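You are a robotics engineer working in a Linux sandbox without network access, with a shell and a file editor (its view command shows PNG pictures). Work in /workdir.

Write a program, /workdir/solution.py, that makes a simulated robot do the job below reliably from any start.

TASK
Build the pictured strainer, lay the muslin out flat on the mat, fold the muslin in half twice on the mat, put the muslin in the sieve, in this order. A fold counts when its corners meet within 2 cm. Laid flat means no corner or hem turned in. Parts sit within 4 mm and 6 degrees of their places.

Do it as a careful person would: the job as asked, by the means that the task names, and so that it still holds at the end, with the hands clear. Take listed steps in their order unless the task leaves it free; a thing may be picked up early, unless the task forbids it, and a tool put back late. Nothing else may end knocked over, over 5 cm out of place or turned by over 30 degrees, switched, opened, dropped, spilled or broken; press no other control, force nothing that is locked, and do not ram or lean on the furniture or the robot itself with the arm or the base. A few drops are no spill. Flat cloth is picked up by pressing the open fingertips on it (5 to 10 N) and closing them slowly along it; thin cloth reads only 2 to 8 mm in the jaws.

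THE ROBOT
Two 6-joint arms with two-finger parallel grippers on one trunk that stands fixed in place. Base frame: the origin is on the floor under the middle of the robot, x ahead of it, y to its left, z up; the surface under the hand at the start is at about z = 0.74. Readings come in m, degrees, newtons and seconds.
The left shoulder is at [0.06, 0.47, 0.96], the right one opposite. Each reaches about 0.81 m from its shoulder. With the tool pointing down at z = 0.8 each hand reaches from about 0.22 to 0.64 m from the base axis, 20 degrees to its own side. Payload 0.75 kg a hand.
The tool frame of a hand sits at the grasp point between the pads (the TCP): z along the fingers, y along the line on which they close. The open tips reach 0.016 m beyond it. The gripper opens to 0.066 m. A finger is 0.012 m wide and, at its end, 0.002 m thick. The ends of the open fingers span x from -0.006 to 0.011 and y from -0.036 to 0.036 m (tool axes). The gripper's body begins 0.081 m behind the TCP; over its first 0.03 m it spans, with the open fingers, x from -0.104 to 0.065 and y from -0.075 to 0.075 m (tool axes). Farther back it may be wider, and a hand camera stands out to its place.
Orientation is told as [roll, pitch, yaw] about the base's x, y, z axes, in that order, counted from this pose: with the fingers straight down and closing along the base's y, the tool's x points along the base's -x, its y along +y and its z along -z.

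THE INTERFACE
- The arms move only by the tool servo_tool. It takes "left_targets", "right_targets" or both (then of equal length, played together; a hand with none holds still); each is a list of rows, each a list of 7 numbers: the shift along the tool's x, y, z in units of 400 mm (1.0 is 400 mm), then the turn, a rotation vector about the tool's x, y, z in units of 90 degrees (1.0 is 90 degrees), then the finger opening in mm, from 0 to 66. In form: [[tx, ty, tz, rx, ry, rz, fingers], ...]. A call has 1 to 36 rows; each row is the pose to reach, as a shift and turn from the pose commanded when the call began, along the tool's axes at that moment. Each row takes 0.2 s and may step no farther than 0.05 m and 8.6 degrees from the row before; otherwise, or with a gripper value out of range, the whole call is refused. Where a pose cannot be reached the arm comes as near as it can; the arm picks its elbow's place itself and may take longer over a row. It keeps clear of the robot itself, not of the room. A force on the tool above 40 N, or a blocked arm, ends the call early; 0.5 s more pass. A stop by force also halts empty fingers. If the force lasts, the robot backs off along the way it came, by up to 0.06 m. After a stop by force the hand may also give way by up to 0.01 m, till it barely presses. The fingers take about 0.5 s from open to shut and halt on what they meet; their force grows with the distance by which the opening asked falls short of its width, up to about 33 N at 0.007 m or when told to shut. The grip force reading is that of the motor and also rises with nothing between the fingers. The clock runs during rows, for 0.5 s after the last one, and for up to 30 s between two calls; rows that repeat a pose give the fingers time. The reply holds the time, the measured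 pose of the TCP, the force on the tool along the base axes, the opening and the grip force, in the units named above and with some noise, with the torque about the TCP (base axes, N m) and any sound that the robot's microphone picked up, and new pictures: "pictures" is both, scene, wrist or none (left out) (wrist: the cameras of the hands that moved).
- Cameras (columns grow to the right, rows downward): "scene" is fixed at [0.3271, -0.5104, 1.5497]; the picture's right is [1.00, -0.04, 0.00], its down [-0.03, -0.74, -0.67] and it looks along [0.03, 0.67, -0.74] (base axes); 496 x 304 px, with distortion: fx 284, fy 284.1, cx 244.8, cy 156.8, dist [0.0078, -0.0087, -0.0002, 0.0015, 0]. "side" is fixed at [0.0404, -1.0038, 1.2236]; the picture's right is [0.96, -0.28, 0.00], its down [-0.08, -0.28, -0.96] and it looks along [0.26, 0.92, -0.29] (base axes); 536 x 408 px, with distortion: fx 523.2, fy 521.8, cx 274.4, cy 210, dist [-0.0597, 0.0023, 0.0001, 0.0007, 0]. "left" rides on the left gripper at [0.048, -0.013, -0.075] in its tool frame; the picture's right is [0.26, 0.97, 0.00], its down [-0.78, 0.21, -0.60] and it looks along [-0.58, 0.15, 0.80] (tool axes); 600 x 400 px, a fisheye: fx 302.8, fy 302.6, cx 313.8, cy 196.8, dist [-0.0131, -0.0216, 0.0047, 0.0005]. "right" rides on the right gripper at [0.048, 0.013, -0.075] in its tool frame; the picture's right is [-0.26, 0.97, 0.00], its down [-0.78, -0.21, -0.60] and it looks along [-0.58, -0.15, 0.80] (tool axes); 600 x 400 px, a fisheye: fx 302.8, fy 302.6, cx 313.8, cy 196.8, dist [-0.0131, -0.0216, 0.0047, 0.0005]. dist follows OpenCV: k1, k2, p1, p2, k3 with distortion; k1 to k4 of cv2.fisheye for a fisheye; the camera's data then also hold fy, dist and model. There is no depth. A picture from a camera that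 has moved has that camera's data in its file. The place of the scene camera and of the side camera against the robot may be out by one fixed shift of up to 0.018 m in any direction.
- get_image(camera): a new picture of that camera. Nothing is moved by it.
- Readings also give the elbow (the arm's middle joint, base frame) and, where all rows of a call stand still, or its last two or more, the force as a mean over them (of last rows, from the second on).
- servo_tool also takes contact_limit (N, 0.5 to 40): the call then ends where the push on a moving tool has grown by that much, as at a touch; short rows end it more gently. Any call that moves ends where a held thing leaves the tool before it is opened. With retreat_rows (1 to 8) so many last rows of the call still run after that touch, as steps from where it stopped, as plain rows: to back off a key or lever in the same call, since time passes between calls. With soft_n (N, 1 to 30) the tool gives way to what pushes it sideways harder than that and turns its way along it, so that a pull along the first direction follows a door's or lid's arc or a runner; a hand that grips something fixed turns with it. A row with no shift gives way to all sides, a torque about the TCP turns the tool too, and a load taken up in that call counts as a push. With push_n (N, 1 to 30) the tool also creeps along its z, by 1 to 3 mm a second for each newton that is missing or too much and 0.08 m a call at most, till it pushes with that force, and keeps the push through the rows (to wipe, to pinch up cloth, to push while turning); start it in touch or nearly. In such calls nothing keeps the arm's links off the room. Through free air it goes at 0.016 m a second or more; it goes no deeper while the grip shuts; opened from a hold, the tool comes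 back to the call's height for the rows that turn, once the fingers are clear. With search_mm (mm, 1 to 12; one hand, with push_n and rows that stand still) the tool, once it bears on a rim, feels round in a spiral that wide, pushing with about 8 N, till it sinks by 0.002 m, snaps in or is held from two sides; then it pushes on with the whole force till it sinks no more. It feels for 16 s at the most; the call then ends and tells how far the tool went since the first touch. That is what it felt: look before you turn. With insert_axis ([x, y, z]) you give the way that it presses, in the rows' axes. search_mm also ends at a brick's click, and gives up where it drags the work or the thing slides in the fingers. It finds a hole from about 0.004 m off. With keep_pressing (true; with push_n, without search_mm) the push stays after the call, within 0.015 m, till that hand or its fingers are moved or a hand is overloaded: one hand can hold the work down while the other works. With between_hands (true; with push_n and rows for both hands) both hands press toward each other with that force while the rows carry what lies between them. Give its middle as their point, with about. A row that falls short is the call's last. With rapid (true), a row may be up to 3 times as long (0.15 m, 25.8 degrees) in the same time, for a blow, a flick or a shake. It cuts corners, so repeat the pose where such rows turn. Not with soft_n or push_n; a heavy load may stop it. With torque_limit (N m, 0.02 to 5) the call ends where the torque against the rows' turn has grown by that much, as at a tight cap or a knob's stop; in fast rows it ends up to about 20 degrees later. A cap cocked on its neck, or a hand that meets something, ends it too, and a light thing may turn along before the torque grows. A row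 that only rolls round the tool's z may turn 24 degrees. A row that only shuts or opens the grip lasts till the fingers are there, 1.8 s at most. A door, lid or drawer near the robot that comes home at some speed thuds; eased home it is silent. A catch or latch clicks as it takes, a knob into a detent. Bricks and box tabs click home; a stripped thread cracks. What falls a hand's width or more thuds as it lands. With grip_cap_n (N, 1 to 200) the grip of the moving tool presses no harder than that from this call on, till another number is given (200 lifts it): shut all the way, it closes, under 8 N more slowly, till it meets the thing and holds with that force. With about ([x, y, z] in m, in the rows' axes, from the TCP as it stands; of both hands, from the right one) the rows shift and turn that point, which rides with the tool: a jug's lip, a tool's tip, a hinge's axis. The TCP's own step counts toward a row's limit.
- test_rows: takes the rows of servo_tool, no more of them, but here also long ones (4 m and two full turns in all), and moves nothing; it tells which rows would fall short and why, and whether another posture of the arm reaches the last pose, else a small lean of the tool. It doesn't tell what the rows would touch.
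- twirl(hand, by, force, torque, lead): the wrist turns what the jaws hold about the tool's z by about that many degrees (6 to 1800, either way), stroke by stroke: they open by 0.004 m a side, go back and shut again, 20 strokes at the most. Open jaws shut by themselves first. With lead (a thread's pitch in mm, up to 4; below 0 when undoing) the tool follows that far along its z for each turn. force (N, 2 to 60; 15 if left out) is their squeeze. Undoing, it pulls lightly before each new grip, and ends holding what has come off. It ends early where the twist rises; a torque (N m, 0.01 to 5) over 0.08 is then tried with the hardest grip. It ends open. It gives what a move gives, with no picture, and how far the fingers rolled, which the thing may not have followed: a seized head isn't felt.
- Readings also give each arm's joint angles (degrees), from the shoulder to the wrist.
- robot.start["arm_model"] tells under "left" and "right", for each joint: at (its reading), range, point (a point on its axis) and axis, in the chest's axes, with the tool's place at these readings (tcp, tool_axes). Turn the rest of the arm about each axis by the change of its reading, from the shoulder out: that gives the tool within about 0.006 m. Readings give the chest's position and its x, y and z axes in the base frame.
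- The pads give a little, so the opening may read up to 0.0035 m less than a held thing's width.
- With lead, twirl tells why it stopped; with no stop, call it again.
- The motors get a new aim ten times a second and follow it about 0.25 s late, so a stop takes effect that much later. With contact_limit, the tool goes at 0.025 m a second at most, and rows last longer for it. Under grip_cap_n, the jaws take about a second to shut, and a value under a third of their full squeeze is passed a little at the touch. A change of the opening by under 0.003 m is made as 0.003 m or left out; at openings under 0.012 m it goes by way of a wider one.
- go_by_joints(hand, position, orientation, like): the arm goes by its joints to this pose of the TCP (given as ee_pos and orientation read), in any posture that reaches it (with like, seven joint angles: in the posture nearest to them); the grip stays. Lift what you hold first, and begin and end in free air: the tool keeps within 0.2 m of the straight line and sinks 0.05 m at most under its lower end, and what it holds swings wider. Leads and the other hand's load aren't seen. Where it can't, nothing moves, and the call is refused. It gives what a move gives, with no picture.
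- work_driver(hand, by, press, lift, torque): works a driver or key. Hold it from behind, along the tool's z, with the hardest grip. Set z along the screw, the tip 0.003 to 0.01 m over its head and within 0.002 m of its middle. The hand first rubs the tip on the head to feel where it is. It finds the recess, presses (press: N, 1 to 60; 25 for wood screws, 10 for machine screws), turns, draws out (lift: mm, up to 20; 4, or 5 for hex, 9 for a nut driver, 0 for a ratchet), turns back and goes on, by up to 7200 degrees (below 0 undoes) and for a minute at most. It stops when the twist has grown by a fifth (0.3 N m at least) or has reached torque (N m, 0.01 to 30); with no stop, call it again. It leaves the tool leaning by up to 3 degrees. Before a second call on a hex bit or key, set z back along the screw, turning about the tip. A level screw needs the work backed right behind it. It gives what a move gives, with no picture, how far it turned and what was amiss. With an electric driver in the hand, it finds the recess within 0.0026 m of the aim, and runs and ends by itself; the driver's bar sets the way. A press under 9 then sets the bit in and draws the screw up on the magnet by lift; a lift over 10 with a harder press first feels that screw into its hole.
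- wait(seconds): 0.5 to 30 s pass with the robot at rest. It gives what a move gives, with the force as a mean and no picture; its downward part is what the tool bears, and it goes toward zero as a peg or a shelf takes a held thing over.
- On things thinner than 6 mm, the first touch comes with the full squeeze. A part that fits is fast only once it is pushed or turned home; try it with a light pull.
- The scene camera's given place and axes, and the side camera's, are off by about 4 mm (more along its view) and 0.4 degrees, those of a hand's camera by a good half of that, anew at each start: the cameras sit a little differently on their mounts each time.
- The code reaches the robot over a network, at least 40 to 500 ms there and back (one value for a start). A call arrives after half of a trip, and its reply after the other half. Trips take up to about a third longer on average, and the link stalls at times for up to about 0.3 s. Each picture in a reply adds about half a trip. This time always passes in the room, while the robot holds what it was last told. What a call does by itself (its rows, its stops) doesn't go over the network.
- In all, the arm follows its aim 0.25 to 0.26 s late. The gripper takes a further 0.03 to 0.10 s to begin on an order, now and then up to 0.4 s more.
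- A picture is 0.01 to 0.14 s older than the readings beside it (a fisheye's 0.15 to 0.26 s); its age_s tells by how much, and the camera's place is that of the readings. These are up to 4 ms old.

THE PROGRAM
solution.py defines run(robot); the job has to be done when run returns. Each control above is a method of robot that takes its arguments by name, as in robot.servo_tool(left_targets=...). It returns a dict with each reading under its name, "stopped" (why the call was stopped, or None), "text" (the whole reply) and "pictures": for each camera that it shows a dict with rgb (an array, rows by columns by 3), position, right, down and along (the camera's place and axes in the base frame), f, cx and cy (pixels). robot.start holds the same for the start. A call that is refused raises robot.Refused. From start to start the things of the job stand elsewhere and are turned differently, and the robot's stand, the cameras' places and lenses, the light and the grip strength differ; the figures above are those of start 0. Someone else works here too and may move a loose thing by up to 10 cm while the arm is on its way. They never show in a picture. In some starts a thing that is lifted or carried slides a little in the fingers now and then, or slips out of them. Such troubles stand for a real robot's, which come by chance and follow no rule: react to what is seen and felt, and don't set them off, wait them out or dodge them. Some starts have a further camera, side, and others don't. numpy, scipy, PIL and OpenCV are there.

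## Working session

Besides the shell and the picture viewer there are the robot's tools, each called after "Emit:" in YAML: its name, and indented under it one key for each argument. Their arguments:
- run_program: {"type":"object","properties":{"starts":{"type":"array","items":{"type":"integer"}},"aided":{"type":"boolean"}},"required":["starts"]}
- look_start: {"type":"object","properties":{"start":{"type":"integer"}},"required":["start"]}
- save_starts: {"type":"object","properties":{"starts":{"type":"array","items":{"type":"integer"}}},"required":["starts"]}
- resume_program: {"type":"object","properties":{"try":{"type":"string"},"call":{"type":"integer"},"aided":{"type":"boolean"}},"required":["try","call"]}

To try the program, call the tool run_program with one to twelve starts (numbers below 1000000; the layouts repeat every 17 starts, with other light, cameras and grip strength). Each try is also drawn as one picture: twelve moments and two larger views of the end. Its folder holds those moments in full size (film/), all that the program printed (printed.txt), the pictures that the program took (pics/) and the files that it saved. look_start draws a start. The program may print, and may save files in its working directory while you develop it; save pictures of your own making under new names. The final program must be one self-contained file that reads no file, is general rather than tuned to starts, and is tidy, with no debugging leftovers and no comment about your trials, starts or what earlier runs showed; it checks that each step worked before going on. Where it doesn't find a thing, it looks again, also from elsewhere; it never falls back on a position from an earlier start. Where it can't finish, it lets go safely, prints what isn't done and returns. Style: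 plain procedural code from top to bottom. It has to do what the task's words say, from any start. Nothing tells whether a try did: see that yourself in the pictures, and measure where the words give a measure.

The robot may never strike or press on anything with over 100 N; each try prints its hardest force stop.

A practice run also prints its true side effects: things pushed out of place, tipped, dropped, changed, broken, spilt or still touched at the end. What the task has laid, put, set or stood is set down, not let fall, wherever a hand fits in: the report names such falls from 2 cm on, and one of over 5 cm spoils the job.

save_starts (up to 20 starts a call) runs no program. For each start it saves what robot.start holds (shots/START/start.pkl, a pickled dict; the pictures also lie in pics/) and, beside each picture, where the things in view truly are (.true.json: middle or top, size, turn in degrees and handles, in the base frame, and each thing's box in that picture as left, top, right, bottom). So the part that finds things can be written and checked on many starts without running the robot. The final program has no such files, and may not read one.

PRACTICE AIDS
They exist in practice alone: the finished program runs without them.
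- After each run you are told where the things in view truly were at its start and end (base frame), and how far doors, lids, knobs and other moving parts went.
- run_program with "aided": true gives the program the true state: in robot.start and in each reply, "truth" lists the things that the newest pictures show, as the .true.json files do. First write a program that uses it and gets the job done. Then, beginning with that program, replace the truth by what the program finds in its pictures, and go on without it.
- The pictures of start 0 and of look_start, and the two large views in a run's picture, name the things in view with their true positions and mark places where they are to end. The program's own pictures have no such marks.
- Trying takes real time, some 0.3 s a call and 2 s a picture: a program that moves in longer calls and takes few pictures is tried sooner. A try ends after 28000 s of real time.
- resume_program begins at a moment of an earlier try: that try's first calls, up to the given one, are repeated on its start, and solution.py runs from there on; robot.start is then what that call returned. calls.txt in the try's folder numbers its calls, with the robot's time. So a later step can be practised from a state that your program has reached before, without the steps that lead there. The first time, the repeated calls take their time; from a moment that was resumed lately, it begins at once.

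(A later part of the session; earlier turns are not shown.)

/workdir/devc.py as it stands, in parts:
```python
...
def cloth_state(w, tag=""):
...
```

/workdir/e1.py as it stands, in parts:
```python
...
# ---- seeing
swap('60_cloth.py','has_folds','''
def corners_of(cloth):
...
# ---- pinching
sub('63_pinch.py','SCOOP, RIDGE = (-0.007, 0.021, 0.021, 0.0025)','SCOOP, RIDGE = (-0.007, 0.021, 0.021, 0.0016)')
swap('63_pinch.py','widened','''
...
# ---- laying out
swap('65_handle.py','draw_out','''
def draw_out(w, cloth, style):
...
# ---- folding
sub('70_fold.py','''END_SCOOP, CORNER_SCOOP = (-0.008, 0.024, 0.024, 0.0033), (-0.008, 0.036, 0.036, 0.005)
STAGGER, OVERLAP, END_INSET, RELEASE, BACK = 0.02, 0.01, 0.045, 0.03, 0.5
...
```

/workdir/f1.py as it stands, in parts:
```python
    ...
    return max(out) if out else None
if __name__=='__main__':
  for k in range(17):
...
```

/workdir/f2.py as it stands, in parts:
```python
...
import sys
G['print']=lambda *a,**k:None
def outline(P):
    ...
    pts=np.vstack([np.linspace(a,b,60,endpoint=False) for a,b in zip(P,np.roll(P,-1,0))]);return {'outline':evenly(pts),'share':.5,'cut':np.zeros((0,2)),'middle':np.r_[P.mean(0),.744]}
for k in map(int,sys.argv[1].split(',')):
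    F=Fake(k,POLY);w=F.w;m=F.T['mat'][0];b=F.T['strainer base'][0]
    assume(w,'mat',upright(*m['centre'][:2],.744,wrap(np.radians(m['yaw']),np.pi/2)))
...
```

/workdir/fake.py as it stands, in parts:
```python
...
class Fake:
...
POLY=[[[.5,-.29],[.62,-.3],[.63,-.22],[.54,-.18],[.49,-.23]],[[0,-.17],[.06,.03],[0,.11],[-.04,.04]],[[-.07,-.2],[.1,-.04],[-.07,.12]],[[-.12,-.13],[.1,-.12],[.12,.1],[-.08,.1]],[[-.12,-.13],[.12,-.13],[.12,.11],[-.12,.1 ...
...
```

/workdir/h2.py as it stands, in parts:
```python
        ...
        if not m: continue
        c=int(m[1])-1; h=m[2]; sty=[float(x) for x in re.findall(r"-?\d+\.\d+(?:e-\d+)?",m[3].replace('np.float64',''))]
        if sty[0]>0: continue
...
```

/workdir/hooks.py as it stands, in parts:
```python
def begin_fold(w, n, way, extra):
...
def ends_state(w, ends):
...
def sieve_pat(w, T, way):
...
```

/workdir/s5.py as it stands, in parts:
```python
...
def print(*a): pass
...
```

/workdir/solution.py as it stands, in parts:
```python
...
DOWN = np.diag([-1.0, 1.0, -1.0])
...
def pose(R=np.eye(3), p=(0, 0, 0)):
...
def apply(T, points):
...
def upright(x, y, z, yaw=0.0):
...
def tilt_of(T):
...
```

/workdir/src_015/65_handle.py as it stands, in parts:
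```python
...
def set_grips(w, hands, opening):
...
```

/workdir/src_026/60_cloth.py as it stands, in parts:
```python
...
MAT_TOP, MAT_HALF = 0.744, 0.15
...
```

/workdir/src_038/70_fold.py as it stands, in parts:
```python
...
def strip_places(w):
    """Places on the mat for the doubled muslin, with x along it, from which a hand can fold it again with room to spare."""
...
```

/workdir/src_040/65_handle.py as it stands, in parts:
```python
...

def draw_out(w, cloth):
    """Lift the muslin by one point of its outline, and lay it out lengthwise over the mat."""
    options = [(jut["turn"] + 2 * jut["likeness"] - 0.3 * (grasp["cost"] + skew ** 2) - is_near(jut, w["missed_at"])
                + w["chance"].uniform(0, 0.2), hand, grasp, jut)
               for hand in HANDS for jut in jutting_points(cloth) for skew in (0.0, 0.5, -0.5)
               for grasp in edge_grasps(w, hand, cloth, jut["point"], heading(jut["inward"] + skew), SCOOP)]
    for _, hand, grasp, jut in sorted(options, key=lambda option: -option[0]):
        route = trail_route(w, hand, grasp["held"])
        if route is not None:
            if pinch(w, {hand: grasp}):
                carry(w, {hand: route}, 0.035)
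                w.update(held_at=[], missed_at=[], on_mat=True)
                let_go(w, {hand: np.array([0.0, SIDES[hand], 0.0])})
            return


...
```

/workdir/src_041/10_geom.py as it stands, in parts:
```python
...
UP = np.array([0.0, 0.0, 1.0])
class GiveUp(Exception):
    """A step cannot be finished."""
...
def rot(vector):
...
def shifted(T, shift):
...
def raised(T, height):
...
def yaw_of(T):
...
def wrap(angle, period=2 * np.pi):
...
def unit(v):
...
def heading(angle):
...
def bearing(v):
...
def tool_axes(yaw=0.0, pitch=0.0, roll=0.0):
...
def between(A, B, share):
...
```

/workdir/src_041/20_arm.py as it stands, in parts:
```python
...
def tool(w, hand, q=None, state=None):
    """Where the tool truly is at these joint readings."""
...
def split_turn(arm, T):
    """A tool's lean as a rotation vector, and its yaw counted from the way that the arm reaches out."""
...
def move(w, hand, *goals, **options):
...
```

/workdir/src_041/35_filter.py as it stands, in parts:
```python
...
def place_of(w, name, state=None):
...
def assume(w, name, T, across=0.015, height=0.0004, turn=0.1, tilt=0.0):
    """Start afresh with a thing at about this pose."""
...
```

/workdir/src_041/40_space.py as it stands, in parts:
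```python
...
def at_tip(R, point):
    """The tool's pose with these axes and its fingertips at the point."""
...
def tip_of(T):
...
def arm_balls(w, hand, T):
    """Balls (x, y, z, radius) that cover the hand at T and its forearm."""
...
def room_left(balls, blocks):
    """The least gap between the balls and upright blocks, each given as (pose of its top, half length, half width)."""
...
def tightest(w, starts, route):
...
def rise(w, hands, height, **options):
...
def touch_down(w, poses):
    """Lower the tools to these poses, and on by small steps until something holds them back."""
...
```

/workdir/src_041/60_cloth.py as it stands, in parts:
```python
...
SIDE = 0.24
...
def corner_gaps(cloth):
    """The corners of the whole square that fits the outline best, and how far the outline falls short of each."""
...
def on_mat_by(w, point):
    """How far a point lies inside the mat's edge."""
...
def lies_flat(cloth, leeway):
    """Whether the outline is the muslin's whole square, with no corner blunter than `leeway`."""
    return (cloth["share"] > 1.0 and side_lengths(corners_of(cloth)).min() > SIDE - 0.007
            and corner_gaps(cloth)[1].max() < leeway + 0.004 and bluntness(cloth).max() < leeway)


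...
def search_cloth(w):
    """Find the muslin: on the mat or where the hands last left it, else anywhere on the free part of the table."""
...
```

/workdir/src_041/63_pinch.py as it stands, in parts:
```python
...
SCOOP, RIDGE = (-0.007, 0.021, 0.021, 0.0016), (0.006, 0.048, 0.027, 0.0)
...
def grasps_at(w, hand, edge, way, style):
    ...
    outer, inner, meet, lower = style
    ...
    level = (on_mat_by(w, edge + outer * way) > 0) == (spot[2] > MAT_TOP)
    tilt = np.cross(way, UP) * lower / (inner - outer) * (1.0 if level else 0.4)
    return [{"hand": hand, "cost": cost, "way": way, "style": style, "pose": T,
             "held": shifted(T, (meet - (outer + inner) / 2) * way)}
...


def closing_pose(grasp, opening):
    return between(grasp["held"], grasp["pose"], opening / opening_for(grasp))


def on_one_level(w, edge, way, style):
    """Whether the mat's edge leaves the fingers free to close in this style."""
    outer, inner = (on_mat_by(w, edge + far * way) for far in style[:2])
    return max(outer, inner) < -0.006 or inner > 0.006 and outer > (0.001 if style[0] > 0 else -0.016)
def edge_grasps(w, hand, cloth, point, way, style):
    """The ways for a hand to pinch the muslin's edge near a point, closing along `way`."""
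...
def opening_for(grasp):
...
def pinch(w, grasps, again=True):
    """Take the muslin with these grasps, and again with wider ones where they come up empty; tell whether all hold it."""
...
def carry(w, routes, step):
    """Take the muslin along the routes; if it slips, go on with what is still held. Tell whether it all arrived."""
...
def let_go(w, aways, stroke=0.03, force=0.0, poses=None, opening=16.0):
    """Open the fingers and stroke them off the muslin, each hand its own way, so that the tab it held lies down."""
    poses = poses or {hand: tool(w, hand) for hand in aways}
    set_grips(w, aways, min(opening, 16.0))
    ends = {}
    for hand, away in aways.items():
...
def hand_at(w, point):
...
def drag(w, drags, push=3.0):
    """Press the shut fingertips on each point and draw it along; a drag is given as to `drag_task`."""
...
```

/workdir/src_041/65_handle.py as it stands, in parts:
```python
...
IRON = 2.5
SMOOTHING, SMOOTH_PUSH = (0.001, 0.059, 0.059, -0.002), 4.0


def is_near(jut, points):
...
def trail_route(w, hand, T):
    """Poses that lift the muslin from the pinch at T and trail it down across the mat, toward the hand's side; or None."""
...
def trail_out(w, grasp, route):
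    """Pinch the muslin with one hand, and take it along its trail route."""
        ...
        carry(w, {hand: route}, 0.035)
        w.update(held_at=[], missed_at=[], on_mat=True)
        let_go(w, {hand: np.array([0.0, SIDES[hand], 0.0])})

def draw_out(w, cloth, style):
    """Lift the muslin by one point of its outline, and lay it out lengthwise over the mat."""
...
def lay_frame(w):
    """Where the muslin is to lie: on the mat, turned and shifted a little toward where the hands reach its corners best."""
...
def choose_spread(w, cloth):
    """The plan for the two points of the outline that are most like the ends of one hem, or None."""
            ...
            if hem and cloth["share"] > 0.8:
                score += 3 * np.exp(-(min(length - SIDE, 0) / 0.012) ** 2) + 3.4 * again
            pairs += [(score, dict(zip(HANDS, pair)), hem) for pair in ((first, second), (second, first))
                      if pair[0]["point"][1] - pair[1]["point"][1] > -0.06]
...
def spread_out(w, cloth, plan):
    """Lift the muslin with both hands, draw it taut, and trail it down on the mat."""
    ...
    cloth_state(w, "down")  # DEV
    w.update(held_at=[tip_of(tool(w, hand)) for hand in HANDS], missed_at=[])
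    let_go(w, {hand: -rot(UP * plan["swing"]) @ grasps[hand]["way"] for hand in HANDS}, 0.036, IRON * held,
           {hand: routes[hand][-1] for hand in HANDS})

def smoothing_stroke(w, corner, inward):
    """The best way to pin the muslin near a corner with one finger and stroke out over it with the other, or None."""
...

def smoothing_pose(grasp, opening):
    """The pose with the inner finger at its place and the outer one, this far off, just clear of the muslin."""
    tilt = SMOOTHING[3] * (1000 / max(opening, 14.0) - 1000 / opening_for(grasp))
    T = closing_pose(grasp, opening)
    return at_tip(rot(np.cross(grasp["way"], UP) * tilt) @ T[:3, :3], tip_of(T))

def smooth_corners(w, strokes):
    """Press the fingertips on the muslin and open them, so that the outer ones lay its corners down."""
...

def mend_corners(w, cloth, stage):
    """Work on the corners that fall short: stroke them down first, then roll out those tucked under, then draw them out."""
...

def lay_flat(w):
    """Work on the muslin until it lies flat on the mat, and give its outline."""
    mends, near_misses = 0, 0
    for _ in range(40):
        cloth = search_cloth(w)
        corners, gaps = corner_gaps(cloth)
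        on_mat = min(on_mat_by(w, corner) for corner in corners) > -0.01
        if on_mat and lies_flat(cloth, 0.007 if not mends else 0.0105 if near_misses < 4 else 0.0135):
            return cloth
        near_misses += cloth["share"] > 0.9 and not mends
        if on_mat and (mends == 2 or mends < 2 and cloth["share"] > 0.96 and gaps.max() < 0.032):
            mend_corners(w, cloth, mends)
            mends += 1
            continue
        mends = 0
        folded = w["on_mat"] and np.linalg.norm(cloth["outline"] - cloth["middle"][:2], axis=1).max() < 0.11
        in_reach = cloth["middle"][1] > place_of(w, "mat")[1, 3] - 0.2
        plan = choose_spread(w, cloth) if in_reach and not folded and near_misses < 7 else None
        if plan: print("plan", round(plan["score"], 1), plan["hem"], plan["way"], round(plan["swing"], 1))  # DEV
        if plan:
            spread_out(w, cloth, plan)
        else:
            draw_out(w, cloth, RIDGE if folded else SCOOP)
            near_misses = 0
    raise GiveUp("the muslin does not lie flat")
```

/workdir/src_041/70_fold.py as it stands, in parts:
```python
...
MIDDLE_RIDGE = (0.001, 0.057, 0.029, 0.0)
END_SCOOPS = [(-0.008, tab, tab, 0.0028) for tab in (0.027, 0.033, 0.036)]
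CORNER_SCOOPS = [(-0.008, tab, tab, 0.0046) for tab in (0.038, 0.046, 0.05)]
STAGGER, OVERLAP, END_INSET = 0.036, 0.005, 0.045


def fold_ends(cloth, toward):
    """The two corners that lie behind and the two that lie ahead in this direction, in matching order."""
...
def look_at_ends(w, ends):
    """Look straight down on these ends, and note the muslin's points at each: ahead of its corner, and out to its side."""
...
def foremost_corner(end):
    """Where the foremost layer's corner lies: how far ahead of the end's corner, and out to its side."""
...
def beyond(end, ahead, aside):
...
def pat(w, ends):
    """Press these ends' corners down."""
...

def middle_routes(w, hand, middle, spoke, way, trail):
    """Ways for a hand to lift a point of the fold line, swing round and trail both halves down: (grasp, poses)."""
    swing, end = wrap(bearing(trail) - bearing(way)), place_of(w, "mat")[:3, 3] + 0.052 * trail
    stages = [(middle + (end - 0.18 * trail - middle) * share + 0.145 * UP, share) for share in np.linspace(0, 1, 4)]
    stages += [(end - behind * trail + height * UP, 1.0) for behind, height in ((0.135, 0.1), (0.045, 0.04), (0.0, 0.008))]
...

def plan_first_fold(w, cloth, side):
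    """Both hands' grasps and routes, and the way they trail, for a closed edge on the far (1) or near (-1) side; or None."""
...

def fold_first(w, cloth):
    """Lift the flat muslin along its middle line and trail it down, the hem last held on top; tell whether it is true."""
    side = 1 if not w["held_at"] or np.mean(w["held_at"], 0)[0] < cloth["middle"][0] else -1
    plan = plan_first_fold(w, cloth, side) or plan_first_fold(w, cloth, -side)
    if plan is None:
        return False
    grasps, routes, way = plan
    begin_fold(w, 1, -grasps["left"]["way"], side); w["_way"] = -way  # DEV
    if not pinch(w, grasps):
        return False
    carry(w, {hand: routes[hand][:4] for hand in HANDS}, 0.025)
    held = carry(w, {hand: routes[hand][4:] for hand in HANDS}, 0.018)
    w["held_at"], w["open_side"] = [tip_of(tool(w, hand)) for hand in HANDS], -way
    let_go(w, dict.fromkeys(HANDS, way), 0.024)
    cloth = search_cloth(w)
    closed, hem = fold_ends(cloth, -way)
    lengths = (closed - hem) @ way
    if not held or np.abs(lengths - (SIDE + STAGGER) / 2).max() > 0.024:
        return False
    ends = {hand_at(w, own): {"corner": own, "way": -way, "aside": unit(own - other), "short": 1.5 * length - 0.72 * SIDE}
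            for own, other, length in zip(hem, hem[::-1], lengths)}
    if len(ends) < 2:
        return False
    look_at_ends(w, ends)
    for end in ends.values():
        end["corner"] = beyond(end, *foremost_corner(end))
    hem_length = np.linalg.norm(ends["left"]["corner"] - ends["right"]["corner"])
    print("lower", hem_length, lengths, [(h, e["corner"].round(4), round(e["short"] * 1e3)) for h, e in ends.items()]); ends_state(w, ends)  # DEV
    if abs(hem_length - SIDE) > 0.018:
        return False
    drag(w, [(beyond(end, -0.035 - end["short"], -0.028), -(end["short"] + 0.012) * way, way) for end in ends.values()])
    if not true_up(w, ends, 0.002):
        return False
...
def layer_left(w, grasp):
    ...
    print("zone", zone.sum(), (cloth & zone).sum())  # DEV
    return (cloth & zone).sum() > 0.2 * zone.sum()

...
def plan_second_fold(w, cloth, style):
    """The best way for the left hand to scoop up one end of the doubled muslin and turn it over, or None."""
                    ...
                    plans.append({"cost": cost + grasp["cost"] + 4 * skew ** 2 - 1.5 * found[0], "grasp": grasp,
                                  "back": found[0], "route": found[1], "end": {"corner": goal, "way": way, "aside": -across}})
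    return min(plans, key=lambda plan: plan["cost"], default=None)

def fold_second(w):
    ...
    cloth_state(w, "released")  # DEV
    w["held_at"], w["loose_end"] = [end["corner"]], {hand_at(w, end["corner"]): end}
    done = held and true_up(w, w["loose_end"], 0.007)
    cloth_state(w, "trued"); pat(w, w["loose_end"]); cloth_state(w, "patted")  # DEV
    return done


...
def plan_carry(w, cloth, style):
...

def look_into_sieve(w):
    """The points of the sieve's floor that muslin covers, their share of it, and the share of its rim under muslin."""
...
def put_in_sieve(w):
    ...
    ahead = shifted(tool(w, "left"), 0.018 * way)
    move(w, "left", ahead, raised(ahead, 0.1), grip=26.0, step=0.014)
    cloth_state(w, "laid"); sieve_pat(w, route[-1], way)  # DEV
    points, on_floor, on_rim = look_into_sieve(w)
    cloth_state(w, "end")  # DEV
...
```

```bash
cd /workdir && cat ed.py && cat > e2.py <<'E'
from ed import *
import re
def cut(f,name):
    s=open('src/'+f).read();m=re.search(r'^def %s\(.*?(?=^def |^# ---|\Z)'%name,s,re.S|re.M);open('src/'+f,'w').write(s[:m.start()]+s[m.end():])
def rep(f,a,b):
    s=open('src/'+f).read();assert s.count(a)==1,(f,a,s.count(a));open('src/'+f,'w').write(s.replace(a,b))
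def put(f,name,text):
    s=open('src/'+f).read();m=re.search(r'^def %s\(.*?(?=^def |^# ---|\Z)'%name,s,re.S|re.M);open('src/'+f,'w').write((s[:m.start()]+text.strip('\n')+'\n\n\n'+s[m.end():]).rstrip('\n')+'\n')
if __name__=='__main__':
    P,H,F,C='63_pinch.py','65_handle.py','70_fold.py','60_cloth.py'
    rep(P,'''    tilt = np.cross(way, UP) * lower / (inner - outer) * (1.0 if level else 0.4)
    return [{"hand": hand, "cost": cost, "way": way, "style": style, "pose": T,''','''    tilt = np.cross(way, UP) * lower / (inner - outer) * (1.0 if level else 0.4)
    return [{"hand": hand, "cost": cost + 0.5 * (lower > 0.002 and not level), "way": way, "style": style, "pose": T,''')
    put(P,'closing_pose','''
def closing_pose(grasp, opening):
    """The pose at this opening. On several layers the tool tips as it closes, so that the outer finger stays on the mat."""
    T, lower = between(grasp["held"], grasp["pose"], opening / opening_for(grasp)), 1000 * grasp["style"][3]
    tilt = min(lower / max(opening, 1.0), 0.2) - lower / opening_for(grasp) if lower > 2 else 0.0
    return at_tip(rot(np.cross(grasp["way"], UP) * tilt) @ T[:3, :3], tip_of(T))
''')
    for n in ('smoothing_stroke','smoothing_pose','smooth_corners'): cut(H,n)
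    rep(H,'SMOOTHING, SMOOTH_PUSH = (0.001, 0.059, 0.059, -0.002), 4.0\n','DEEP_RIDGE = (0.028, 0.066, 0.047, 0.0)\n')
    put(H,'mend_corners','''
def draw_corners_out(w, cloth):
    """Draw the corners that fall short of the whole square out to it."""
    corners, gaps = corner_gaps(cloth)
    drags = []
    for corner in corners[gaps > np.minimum(0.007, gaps.max() - 0.001)]:
        inward = unit(corners.mean(0) - corner)
        edge = np.r_[min(cloth["outline"], key=lambda point: np.linalg.norm(point - corner[:2])), MAT_TOP]
        drags.append((edge + 0.012 * inward, corner - edge - 0.006 * inward, inward))
    print("mend", [(d[0][:2].round(3), (d[1][:2] * 1e3).round()) for d in drags])  # DEV
    drag(w, drags)
''')
    put(H,'lay_flat','''
def lay_flat(w):
    """Work on the muslin until it lies flat on the mat, and give its outline."""
    drawn, near_misses = False, 0
    for _ in range(40):
        cloth = search_cloth(w)
        corners, gaps = corner_gaps(cloth)
        on_mat = min(on_mat_by(w, corner) for corner in corners) > -0.01
        if on_mat and lies_flat(cloth, 0.0105 if near_misses < 3 else 0.0135):
            return cloth
        drawn = not drawn and on_mat and cloth["share"] > 0.985 and gaps.max() < 0.025
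        if drawn:
            draw_corners_out(w, cloth)
            continue
        near_misses += cloth["share"] > 0.8
        in_reach = cloth["middle"][1] > place_of(w, "mat")[1, 3] - 0.2
        plan = choose_spread(w, cloth) if in_reach and not w["folded_twice"] and near_misses < 8 else None
        if plan: print("plan", round(plan["score"], 1), plan["hem"], plan["way"], round(plan["swing"], 1))  # DEV
        if plan:
            spread_out(w, cloth, plan)
        else:
            draw_out(w, cloth)
            near_misses = 0
    raise GiveUp("the muslin does not lie flat")
''')
    put(H,'draw_out','''
def draw_out(w, cloth):
    """Lift the muslin by its loose corner if it is folded, else by the tip that hung lowest, and lay it out over the mat."""
    style, last = (DEEP_RIDGE, -20.0) if w["folded_twice"] else (SCOOP, 8.0)
    options = [(jut["turn"] + 2 * jut["likeness"] - 0.3 * (grasp["cost"] + skew ** 2) - is_near(jut, w["missed_at"])
                + last * np.linalg.norm(jut["point"] - w["let_go_at"]) * w["on_mat"] + w["chance"].uniform(0, 0.2), grasp)
               for hand in HANDS for jut in jutting_points(cloth) for skew in (0.0, 0.5, -0.5)
               for grasp in edge_grasps(w, hand, cloth, jut["point"], heading(jut["inward"] + skew), style)]
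    for _, grasp in sorted(options, key=lambda option: -option[0]):
        route = trail_route(w, grasp["hand"], grasp["held"])
        if route is not None:
            trail_out(w, grasp, route)
            return
    w["folded_twice"] = False
''')
    rep(H,'w.update(held_at=[], missed_at=[], on_mat=True)','w.update(held_at=[], missed_at=[], on_mat=True, folded_twice=False)')
    rep(P,'''    set_grips(w, aways, min(opening, 16.0))
''','''    w["let_go_at"] = np.mean([tip_of(T) for T in poses.values()], 0)
    set_grips(w, aways, min(opening, 16.0))
''')
    rep(H,'''+ 3.4 * again
            pairs += [(score, dict(zip(HANDS, pair)), hem) for''','''
                score += 3.4 * again * (cloth["share"] > 0.93 and not w["same_hem"])
            pairs += [(score, dict(zip(HANDS, pair)), hem) for''')
    rep(H,'** 2) \n','** 2)\n')
    rep(H,'''    w.update(held_at=[tip_of(tool(w, hand)) for hand in HANDS], missed_at=[])
''','''    w.update(same_hem=all(is_near(jut, w["held_at"]) for jut in plan["pair"].values()), missed_at=[],
             held_at=[tip_of(tool(w, hand)) for hand in HANDS])
''')
    rep(C,'cloth["share"] > 1.0 and','cloth["share"] > 0.995 and')
    rep(F,'0.0028) for tab','0.0027) for tab');rep(F,'0.0046) for tab','0.0042) for tab')
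    rep(F,'STAGGER, OVERLAP, END_INSET = 0.036, 0.005, 0.045\n','''STAGGER, OVERLAP, END_INSET = 0.036, 0.003, 0.045
# Where the top layer is to end (ahead, aside), how far off it may be, and how far inside its corner it is drawn back.
FIRST_FOLD = {"left": ((0.002, 0.001), (0.004, 0.007), (0.04, 0.027)), "right": ((0.002, -0.006), (0.004, 0.007), (0.04, 0.027))}
SECOND_FOLD = ((0.007, -0.002), (0.006, 0.013), (0.006, 0.013))
''')
    put(F,'true_up','''
def true_up(w, ends):
    """Draw the top layer out until it shows at these ends, and then to its place; tell whether it lies there."""
    shown = set()
    for extra in (0.0, 0.002, 0.004, 0.005, 0.005, 0.006):
        look_at_ends(w, ends)
        drags = []
        for hand, end in ends.items():
            corner, (place, leeway, inset) = np.array(foremost_corner(end)), end["wanted"]
            print("overhang", hand, (corner * 1e3).round(1))  # DEV
            if corner.min() < -0.035:
                return False
            if corner[0] < 0.005 and hand not in shown:
                drags.append((beyond(end, *corner - (0.04, 0.027)), 0.012 * end["way"], end["way"]))
                continue
            shown.add(hand)
            back, out = max(corner[0] - place[0], 0.0), corner[1] - place[1]
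            if back > leeway[0] + extra or abs(out) > leeway[1] + extra:
                shift = -back * end["way"] - (out + 6 * inset[0] * back) * end["aside"]
                drags.append((beyond(end, *corner - inset), shift, end["way"]))
        if not drags:
            return True
        drag(w, drags)
    return False
''')
    cut(F,'pat')
    rep(F,'''def middle_routes(w, hand, middle, spoke, way, trail):
    """Ways for a hand to lift a point of the fold line, swing round and trail both halves down: (grasp, poses)."""
    swing, end = wrap(bearing(trail) - bearing(way)), place_of(w, "mat")[:3, 3] + 0.052 * trail
''','''def strip_places(w, trail):
    """Places for the middle of the doubled muslin; the best leave the left hand upright and on the mat for what follows."""
    along, costs = np.cross(UP, trail), []
    for ahead, aside in itertools.product(np.arange(-0.01, 0.035, 0.01), np.arange(-0.04, 0.005, 0.01)):
        middle = place_of(w, "mat")[:3, 3] + ahead * trail + aside * along
        loose, moved = middle - 0.06 * trail + 0.13 * along, middle - 0.06 * trail - 0.12 * along
        scoop = at_tip(tool_axes(bearing(along - trail) - np.pi / 2, 0.0, -0.1), loose + 0.01 * (trail - along))
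        shortfalls = (0.026 - on_mat_by(w, loose), 0.01 - on_mat_by(w, moved), -0.01 - on_mat_by(w, moved + 0.12 * trail),
                      0.016 - room_left(arm_balls(w, "left", scoop)[3:], w["blocks"].values()),
                      np.linalg.norm((moved + END_INSET * trail - w["left"]["points"][1])[:2]) - 0.585)
        costs.append((np.sum(np.maximum(shortfalls, 0) ** 2) + 0.02 * (ahead ** 2 + aside ** 2), middle))
    return [middle for _, middle in sorted(costs, key=lambda option: option[0])]


def middle_routes(w, hand, middle, spoke, way, trail, end):
    """Ways for a hand to lift a point of the fold line, swing round and trail both halves down: (grasp, poses)."""
    swing = wrap(bearing(trail) - bearing(way))
''')
    put(F,'plan_first_fold','''
def plan_first_fold(w, cloth):
    """Both hands' grasps and routes, and the way they trail the muslin; or None."""
    behind, ahead = fold_ends(cloth, heading(yaw_of(lay_frame(w))))
    way = unit((ahead - behind).sum(0))
    right, left = sorted((behind + ahead) / 2 - STAGGER / 2 * way, key=lambda point: point[1])
    for turn, choice in ((-0.7, 0), (-0.55, 0), (-0.7, 4), (-0.4, 0), (-0.55, 10)):
        trail = heading(turn)
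        end = strip_places(w, trail)[choice] + 0.058 * trail
        for reach in ((0.36, -0.36), (0.4, -0.4), (0.39, -0.43), (0.36, -0.45), (0.3, -0.3)):
            options = [middle_routes(w, hand, (left + right) / 2, own * (left - right), way, trail, end)
                       for hand, own in zip(HANDS, reach)]
            for both in sorted(itertools.product(*options), key=lambda both: both[0][0]["cost"] + both[1][0]["cost"]):
                grasps, routes = (dict(zip(HANDS, own)) for own in zip(*both))
                if tightest(w, {hand: grasps[hand]["pose"] for hand in HANDS}, routes) > 0.004:
                    print("fold plan", turn, choice, reach, ((end - 0.058 * trail - place_of(w, "mat")[:3, 3]) @ np.c_[trail, np.cross(UP, trail)] * 1e3).round(), [np.degrees(split_turn(w[h], T)).round() for h in HANDS for T in (grasps[h]["pose"], routes[h][3], routes[h][-1])])  # DEV
                    return grasps, routes, trail
    return None


def find_lower_corners(w, ends):
    """Move the ends' corners to those of the lower layer, which juts out; tell whether they are a hem's length apart."""
    look_at_ends(w, ends)
    choices = []
    for end in ends.values():
        ahead, aside = foremost_corner(end)
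        widest = end["points"][end["points"][:, 0] > ahead - 0.022, 1].max()
        choices.append([(0.0, beyond(end, ahead, aside)), (0.004, beyond(end, ahead, widest))])
    miss, first, second = min(((abs(np.linalg.norm(a - b) - SIDE) + doubt_a + doubt_b, a, b)
                               for (doubt_a, a), (doubt_b, b) in itertools.product(*choices)), key=lambda option: option[0])
    for end, corner in zip(ends.values(), (first, second)):
        end["corner"] = corner
    return miss < 0.02
''')
    put(F,'fold_first','''
def fold_first(w, cloth):
    """Lift the flat muslin along its middle line, trail it down and true it up; tell whether the corners were seen to meet."""
    plan = plan_first_fold(w, cloth)
    if plan is None:
        w["same_hem"] = True
        draw_out(w, cloth)
        return False
    grasps, routes, way = plan
    begin_fold(w, 1, -grasps["left"]["way"], 1); w["_way"] = -way  # DEV
    if not pinch(w, grasps):
        return False
    carry(w, {hand: routes[hand][:4] for hand in HANDS}, 0.025)
    held = carry(w, {hand: routes[hand][4:] for hand in HANDS}, 0.018)
    w["held_at"], w["open_side"] = [tip_of(tool(w, hand)) for hand in HANDS], -way
    let_go(w, dict.fromkeys(HANDS, way), 0.024)
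    closed, hem = fold_ends(search_cloth(w), -way)
    lengths = (closed - hem) @ way
    ends = {hand: {"corner": hem[k], "way": -way, "aside": unit(hem[k] - hem[1 - k]), "wanted": FIRST_FOLD[hand],
                   "short": 0.03 + np.clip(lengths[k] - 0.133, -0.012, 0.015)} for hand, k in zip(HANDS, np.argsort(-hem[:, 1]))}
    print("lengths", lengths)  # DEV
    if not held or np.abs(lengths - 0.134).max() > 0.03 or not find_lower_corners(w, ends):
        return False
    print("lower", np.linalg.norm(ends["left"]["corner"] - ends["right"]["corner"]), [(h, e["corner"].round(4), round(e["short"] * 1e3)) for h, e in ends.items()]); ends_state(w, ends)  # DEV
    drag(w, [(beyond(end, -0.035 - end["short"], -0.028), -(end["short"] + 0.012) * way, way) for end in ends.values()])
    if not true_up(w, ends):
        return False
    w["ends"] = {hand: beyond(end, *np.percentile(end["points"], 99.7, axis=0)) for hand, end in ends.items()}
    cloth_state(w, "trued")  # DEV
    drag(w, [(beyond(end, -0.011, -0.013), np.zeros(3), end["way"]) for end in ends.values()], 5.0)
    return True
''')
    rep(F,'> 0.2 * zone.sum()','> 0.5 * zone.sum()')
    rep(F,'''"back": found[0], "route": found[1], "end": {"corner": goal, "way": way, "aside": -across}})''','''"back": found[0], "route": found[1],
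                                  "end": {"corner": goal, "way": way, "aside": -across, "wanted": SECOND_FOLD}})''')
    rep(F,'''    w["held_at"], w["loose_end"] = [end["corner"]], {hand_at(w, end["corner"]): end}
    done = held and true_up(w, w["loose_end"], 0.007)
    cloth_state(w, "trued"); pat(w, w["loose_end"]); cloth_state(w, "patted")  # DEV
    return done
''','''    w.update(held_at=[end["corner"]], let_go_at=end["corner"], loose_end={hand_at(w, end["corner"]): end}, folded_twice=held)
    if held:
        drag(w, [(beyond(end, -0.048, -0.028), 0.012 * end["way"], end["way"])])
    return held and true_up(w, w["loose_end"])
''')
    rep(F,'true_up(w, w["loose_end"], 0.007)','true_up(w, w["loose_end"])')
    rep(F,'''    move(w, "left", ahead, raised(ahead, 0.1), grip=26.0, step=0.014)
    cloth_state(w, "laid"); sieve_pat(w, route[-1], way)  # DEV
''','''    move(w, "left", ahead, raised(ahead, 0.055), grip=26.0, step=0.014)
    cloth_state(w, "laid")  # DEV
    if held:
        press_corners(w, route[-1], way)
''')
    rep(F,'''def look_into_sieve(w):''','''def press_corners(w, T, way):
    """Stroke down the tab by which the muslin was set in the sieve at T."""
    move(w, "left", shifted(T, 0.05 * UP - 0.012 * way), grip=0.0)
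    move(w, "left", shifted(T, 0.015 * UP - 0.004 * way), shifted(T, 0.006 * UP + 0.018 * way), step=0.01)
    touch_down(w, {"left": shifted(T, 0.02 * way)})
    rise(w, ["left"], 0.07)


def look_into_sieve(w):''')
E
python3 e2.py && grep -n "held_at\|missed_at" src/[1-5]*.py devc.py
```

```text
def sub(path, a, b, n=1):
    path='/workdir/src/'+path if '/' not in path and path[0].isdigit() else path
    s=open(path).read(); assert s.count(a)>=1, (path,a); open(path,'w').write(s.replace(a,b) if n==0 else s.replace(a,b,n))
def swap(path, name, text):
    """replace a top-level function"""
    import re
    path='/workdir/src/'+path if '/' not in path and path[0].isdigit() else path
    s=open(path).read(); m=re.search(r'^def %s\(.*?(?=\n\n\n|\n*\Z)'%name,s,re.S|re.M); assert m,name
    open(path,'w').write(s[:m.start()]+text.strip('\n')+s[m.end():])
src/35_filter.py:13:         "found": set(), "chance": np.random.default_rng(0), "held_at": [], "missed_at": [], "on_mat": False}
devc.py:54:    w["held_at"] = []; w["missed_at"] = []; w["true_sieve"] = sv
```

```bash
cd /workdir && python3 - <<'E'
from e2 import *
rep('35_filter.py','"held_at": [], "missed_at": [], "on_mat": False}','"held_at": [], "missed_at": [], "let_go_at": np.zeros(3),\n         "on_mat": False, "same_hem": False, "folded_twice": False}')
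rep('70_fold.py','''        w["same_hem"] = True
        draw_out(w, cloth)
''','''        lay_anew(w, cloth, True)
''')
rep('65_handle.py','''        in_reach = cloth["middle"][1] > place_of(w, "mat")[1, 3] - 0.2
        plan = choose_spread(w, cloth) if in_reach and not w["folded_twice"] and near_misses < 8 else None
        if plan: print("plan", round(plan["score"], 1), plan["hem"], plan["way"], round(plan["swing"], 1))  # DEV
        if plan:
            spread_out(w, cloth, plan)
        else:
            draw_out(w, cloth)
            near_misses = 0
''','''        lay_anew(w, cloth, near_misses % 9 < 8)
''')
rep('65_handle.py','def lay_flat(w):','''def lay_anew(w, cloth, two_handed):
    """Lift the muslin and lay it down again: with both hands if that is wanted and they can take it, else with one."""
    in_reach = cloth["middle"][1] > place_of(w, "mat")[1, 3] - 0.2
    plan = choose_spread(w, cloth) if two_handed and in_reach and not w["folded_twice"] else None
    if plan: print("plan", round(plan["score"], 1), plan["hem"], plan["way"], round(plan["swing"], 1))  # DEV
    if plan:
        spread_out(w, cloth, plan)
    else:
        draw_out(w, cloth)


def lay_flat(w):''')
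rep('65_handle.py','''        near_misses += cloth["share"] > 0.8
        lay_anew(w, cloth, near_misses % 9 < 8)
''','''        near_misses += cloth["share"] > 0.8
        lay_anew(w, cloth, cloth["share"] <= 0.8 or near_misses % 8 > 0)
''')
E
cat > f3.py <<'E'
from fake import *
import sys
P_=[]
G['print']=lambda *a,**k:P_.append(a)
exec(open('f2.py').read().split('for k in map')[0].split("G['print']=lambda *a,**k:None")[1])
for k in map(int,sys.argv[1].split(',')):
    F=Fake(k,POLY);w=F.w;m=F.T['mat'][0];b=F.T['strainer base'][0]
    assume(w,'mat',upright(*m['centre'][:2],.744,wrap(np.radians(m['yaw']),np.pi/2)))
    w['blocks']['strainer']=(upright(*b['centre'][:2],.868,np.radians(b['yaw'])),.122,.096);w['blocks']['sieve']=(upright(*b['centre'][:2],.892,np.radians(b['yaw'])),.088,.088)
    assume(w,'sieve',upright(*b['centre'][:2],.892,np.radians(b['yaw'])))
    r=''
    for d in ((0,0),(.02,.015),(-.02,-.01)):
        L=lay_frame(w);P=apply(L,np.array([[-.12,.12,0],[-.12,-.12,0],[.12,-.12,0],[.12,.12,0]])+[*d,0]);p=plan_first_fold(w,outline(P))
        r+=' | '+('      -     ' if p is None else '%s %s %s %3.0f'%(*P_[-1][1:3],P_[-1][4],max(np.degrees(tilt_of(T@pose(DOWN))) for h in HANDS for T in p[1][h])))
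    tr=p[2];al=np.cross(UP,tr);mid=place_of(w,'mat')[:3,3]+(P_[-1][4][0]*tr+P_[-1][4][1]*al)/1e3
    Q=np.array([mid-.06*tr+.12*al,mid-.06*tr-.12*al,mid+.06*tr-.12*al,mid+.06*tr+.12*al]);w['ends']={'left':Q[0],'right':Q[1]};w['open_side']=-tr
    q=plan_second_fold(w,outline(Q),END_SCOOPS[0]);r+=' || back %.1f'%q['back']+str(np.degrees(split_turn(w['left'],q['grasp']['pose'])).round())
    Q=np.array([mid-.06*tr+.128*al,mid-.06*tr,mid+.06*tr,mid+.06*tr+.128*al]);w['held_at']=[Q[0]];q=plan_carry(w,outline(Q),CORNER_SCOOPS[0]);r+=' || '+(str(P_[-1][2:]) if q else 'NONE').replace('array','').replace('np.float64','')+' %.0f'%(on_mat_by(w,Q[0])*1e3)
    print('%2d'%k,r)
E
./mk hooks.py t23.py; python3 lint.py solution.py | grep -E "UNDEF|^unused \["; python3 f3.py 0,1,2,3,4,5,6,7,8 > /tmp/o1 2>&1 & python3 f3.py 9,10,11,12,13,14,15,16 >/tmp/o2 2>&1; wait; cat /tmp/o1 /tmp/o2
```

```text
unused ['MAT_SHAPE', 'resumed', 'see', 'sieve_pat', 'sight_lines', 'snap', 'variant']
 0  | -0.7 0 [-10. -10.]  10 | -0.7 0 [-10. -10.]  10 | -0.7 0 [-10. -10.]  10 || back 0.6[ -3. -10. -40.] || ((0.0), ([-5., -0.,  3.]), ([ 0., -0., 46.])) 26
 1  | -0.7 0 [ 10. -40.]  10 | -0.7 0 [ 10. -40.]  10 | -0.7 0 [ 10. -40.]  10 || back 0.6[  0.  -7. -40.] || ((0.0), ([-5., -0.,  3.]), ([ 0., -0., 48.])) 52
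 2  | -0.7 0 [ -0. -20.]   5 | -0.7 0 [ -0. -20.]   5 | -0.7 0 [ -0. -20.]   5 || back 0.6[  3.  -3. -40.] || ((0.0), ([-5., -0.,  3.]), ([ 0., -0., 42.])) 28
 3  | -0.7 0 [-10. -20.]  10 | -0.7 0 [-10. -20.]  10 | -0.7 0 [-10. -20.]  10 || back 0.6[  0.  -7. -40.] || ((0.0), ([-5., -0.,  3.]), ([ 0., -0., 34.])) 21
 4  | -0.7 0 [ 10. -20.]  10 | -0.7 0 [ 10. -20.]  10 | -0.7 0 [ 10. -20.]  10 || back 0.6[  0.  -7. -40.] || ((0.0), ([-5., -0.,  3.]), ([ 0., -0., 46.])) 31
 5  | -0.7 0 [-10. -10.]   5 | -0.7 0 [-10. -10.]   5 | -0.7 0 [-10. -10.]   5 || back 0.6[  0.  -7. -40.] || ((0.0), ([-5., -0.,  3.]), ([ 0., -0., 46.])) 23
 6  | -0.7 0 [30.  0.]  10 | -0.7 0 [30.  0.]  10 | -0.7 0 [30.  0.]  10 || back 0.6[  0.  -7. -40.] || ((0.0), ([-5., -0.,  3.]), ([ 0., -0., 43.])) 34
 7  | -0.7 0 [ 10. -10.]   5 | -0.7 0 [ 10. -10.]   5 | -0.7 0 [ 10. -10.]   5 || back 0.6[  3.  -3. -40.] || ((0.0), ([-5., -0.,  3.]), ([ 0., -0., 41.])) 29
 8  | -0.7 0 [10. -0.]   0 | -0.7 0 [10. -0.]   0 | -0.7 0 [10. -0.]   0 || back 0.6[  3.  -3. -40.] || ((0.0), ([-5., -0.,  3.]), ([ 0., -0., 36.])) 26
 9  | -0.7 0 [ 20. -10.]  10 | -0.7 0 [ 20. -10.]  10 | -0.7 0 [ 20. -10.]  10 || back 0.6[  0.  -7. -40.] || ((0.0), ([-5., -0.,  3.]), ([ 0., -0., 44.])) 29
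10  | -0.7 0 [-10. -40.]   5 | -0.7 0 [-10. -40.]   5 | -0.7 0 [-10. -40.]   5 || back 0.6[  0.  -7. -40.] || ((0.0), ([-5., -0.,  3.]), ([ 0., -0., 39.])) 39
11  | -0.7 0 [ -0. -10.]  10 | -0.7 0 [ -0. -10.]  10 | -0.7 0 [ -0. -10.]  10 || back 0.6[  0.  -7. -40.] || ((0.0), ([-5., -0.,  3.]), ([ 0., -0., 48.])) 22
12  | -0.7 0 [-0.  0.]  10 | -0.7 0 [-0.  0.]  10 | -0.7 0 [-0.  0.]  10 || back 0.6[  3.  -3. -40.] || ((0.0), ([-5., -0.,  3.]), ([ 0., -0., 46.])) 34
13  | -0.7 0 [ 10. -10.]  10 | -0.7 0 [ 10. -10.]  10 | -0.7 0 [ 10. -10.]  10 || back 0.6[  0.  -7. -40.] || ((0.0), ([-5., -0.,  3.]), ([ 0., -0., 44.])) 23
14  | -0.7 0 [ -0. -10.]  10 | -0.7 0 [ -0. -10.]  10 | -0.7 0 [ -0. -10.]  10 || back 0.6[  0.  -7. -40.] || ((0.0), ([-5., -0.,  3.]), ([ 0., -0., 48.])) 40
15  | -0.7 0 [ -0. -10.]  10 | -0.7 0 [ -0. -10.]  10 | -0.7 0 [ -0. -10.]  10 || back 0.6[  0.  -7. -40.] || ((0.0), ([-5., -0.,  3.]), ([ 0., -0., 45.])) 26
16  | -0.7 0 [ -0. -20.]  10 | -0.7 0 [ -0. -20.]  10 | -0.7 0 [ -0. -20.]  10 || back 0.6[  0.  -7. -40.] || ((0.0), ([-5., -0.,  3.]), ([  0.,  -0., -39.])) 27
```

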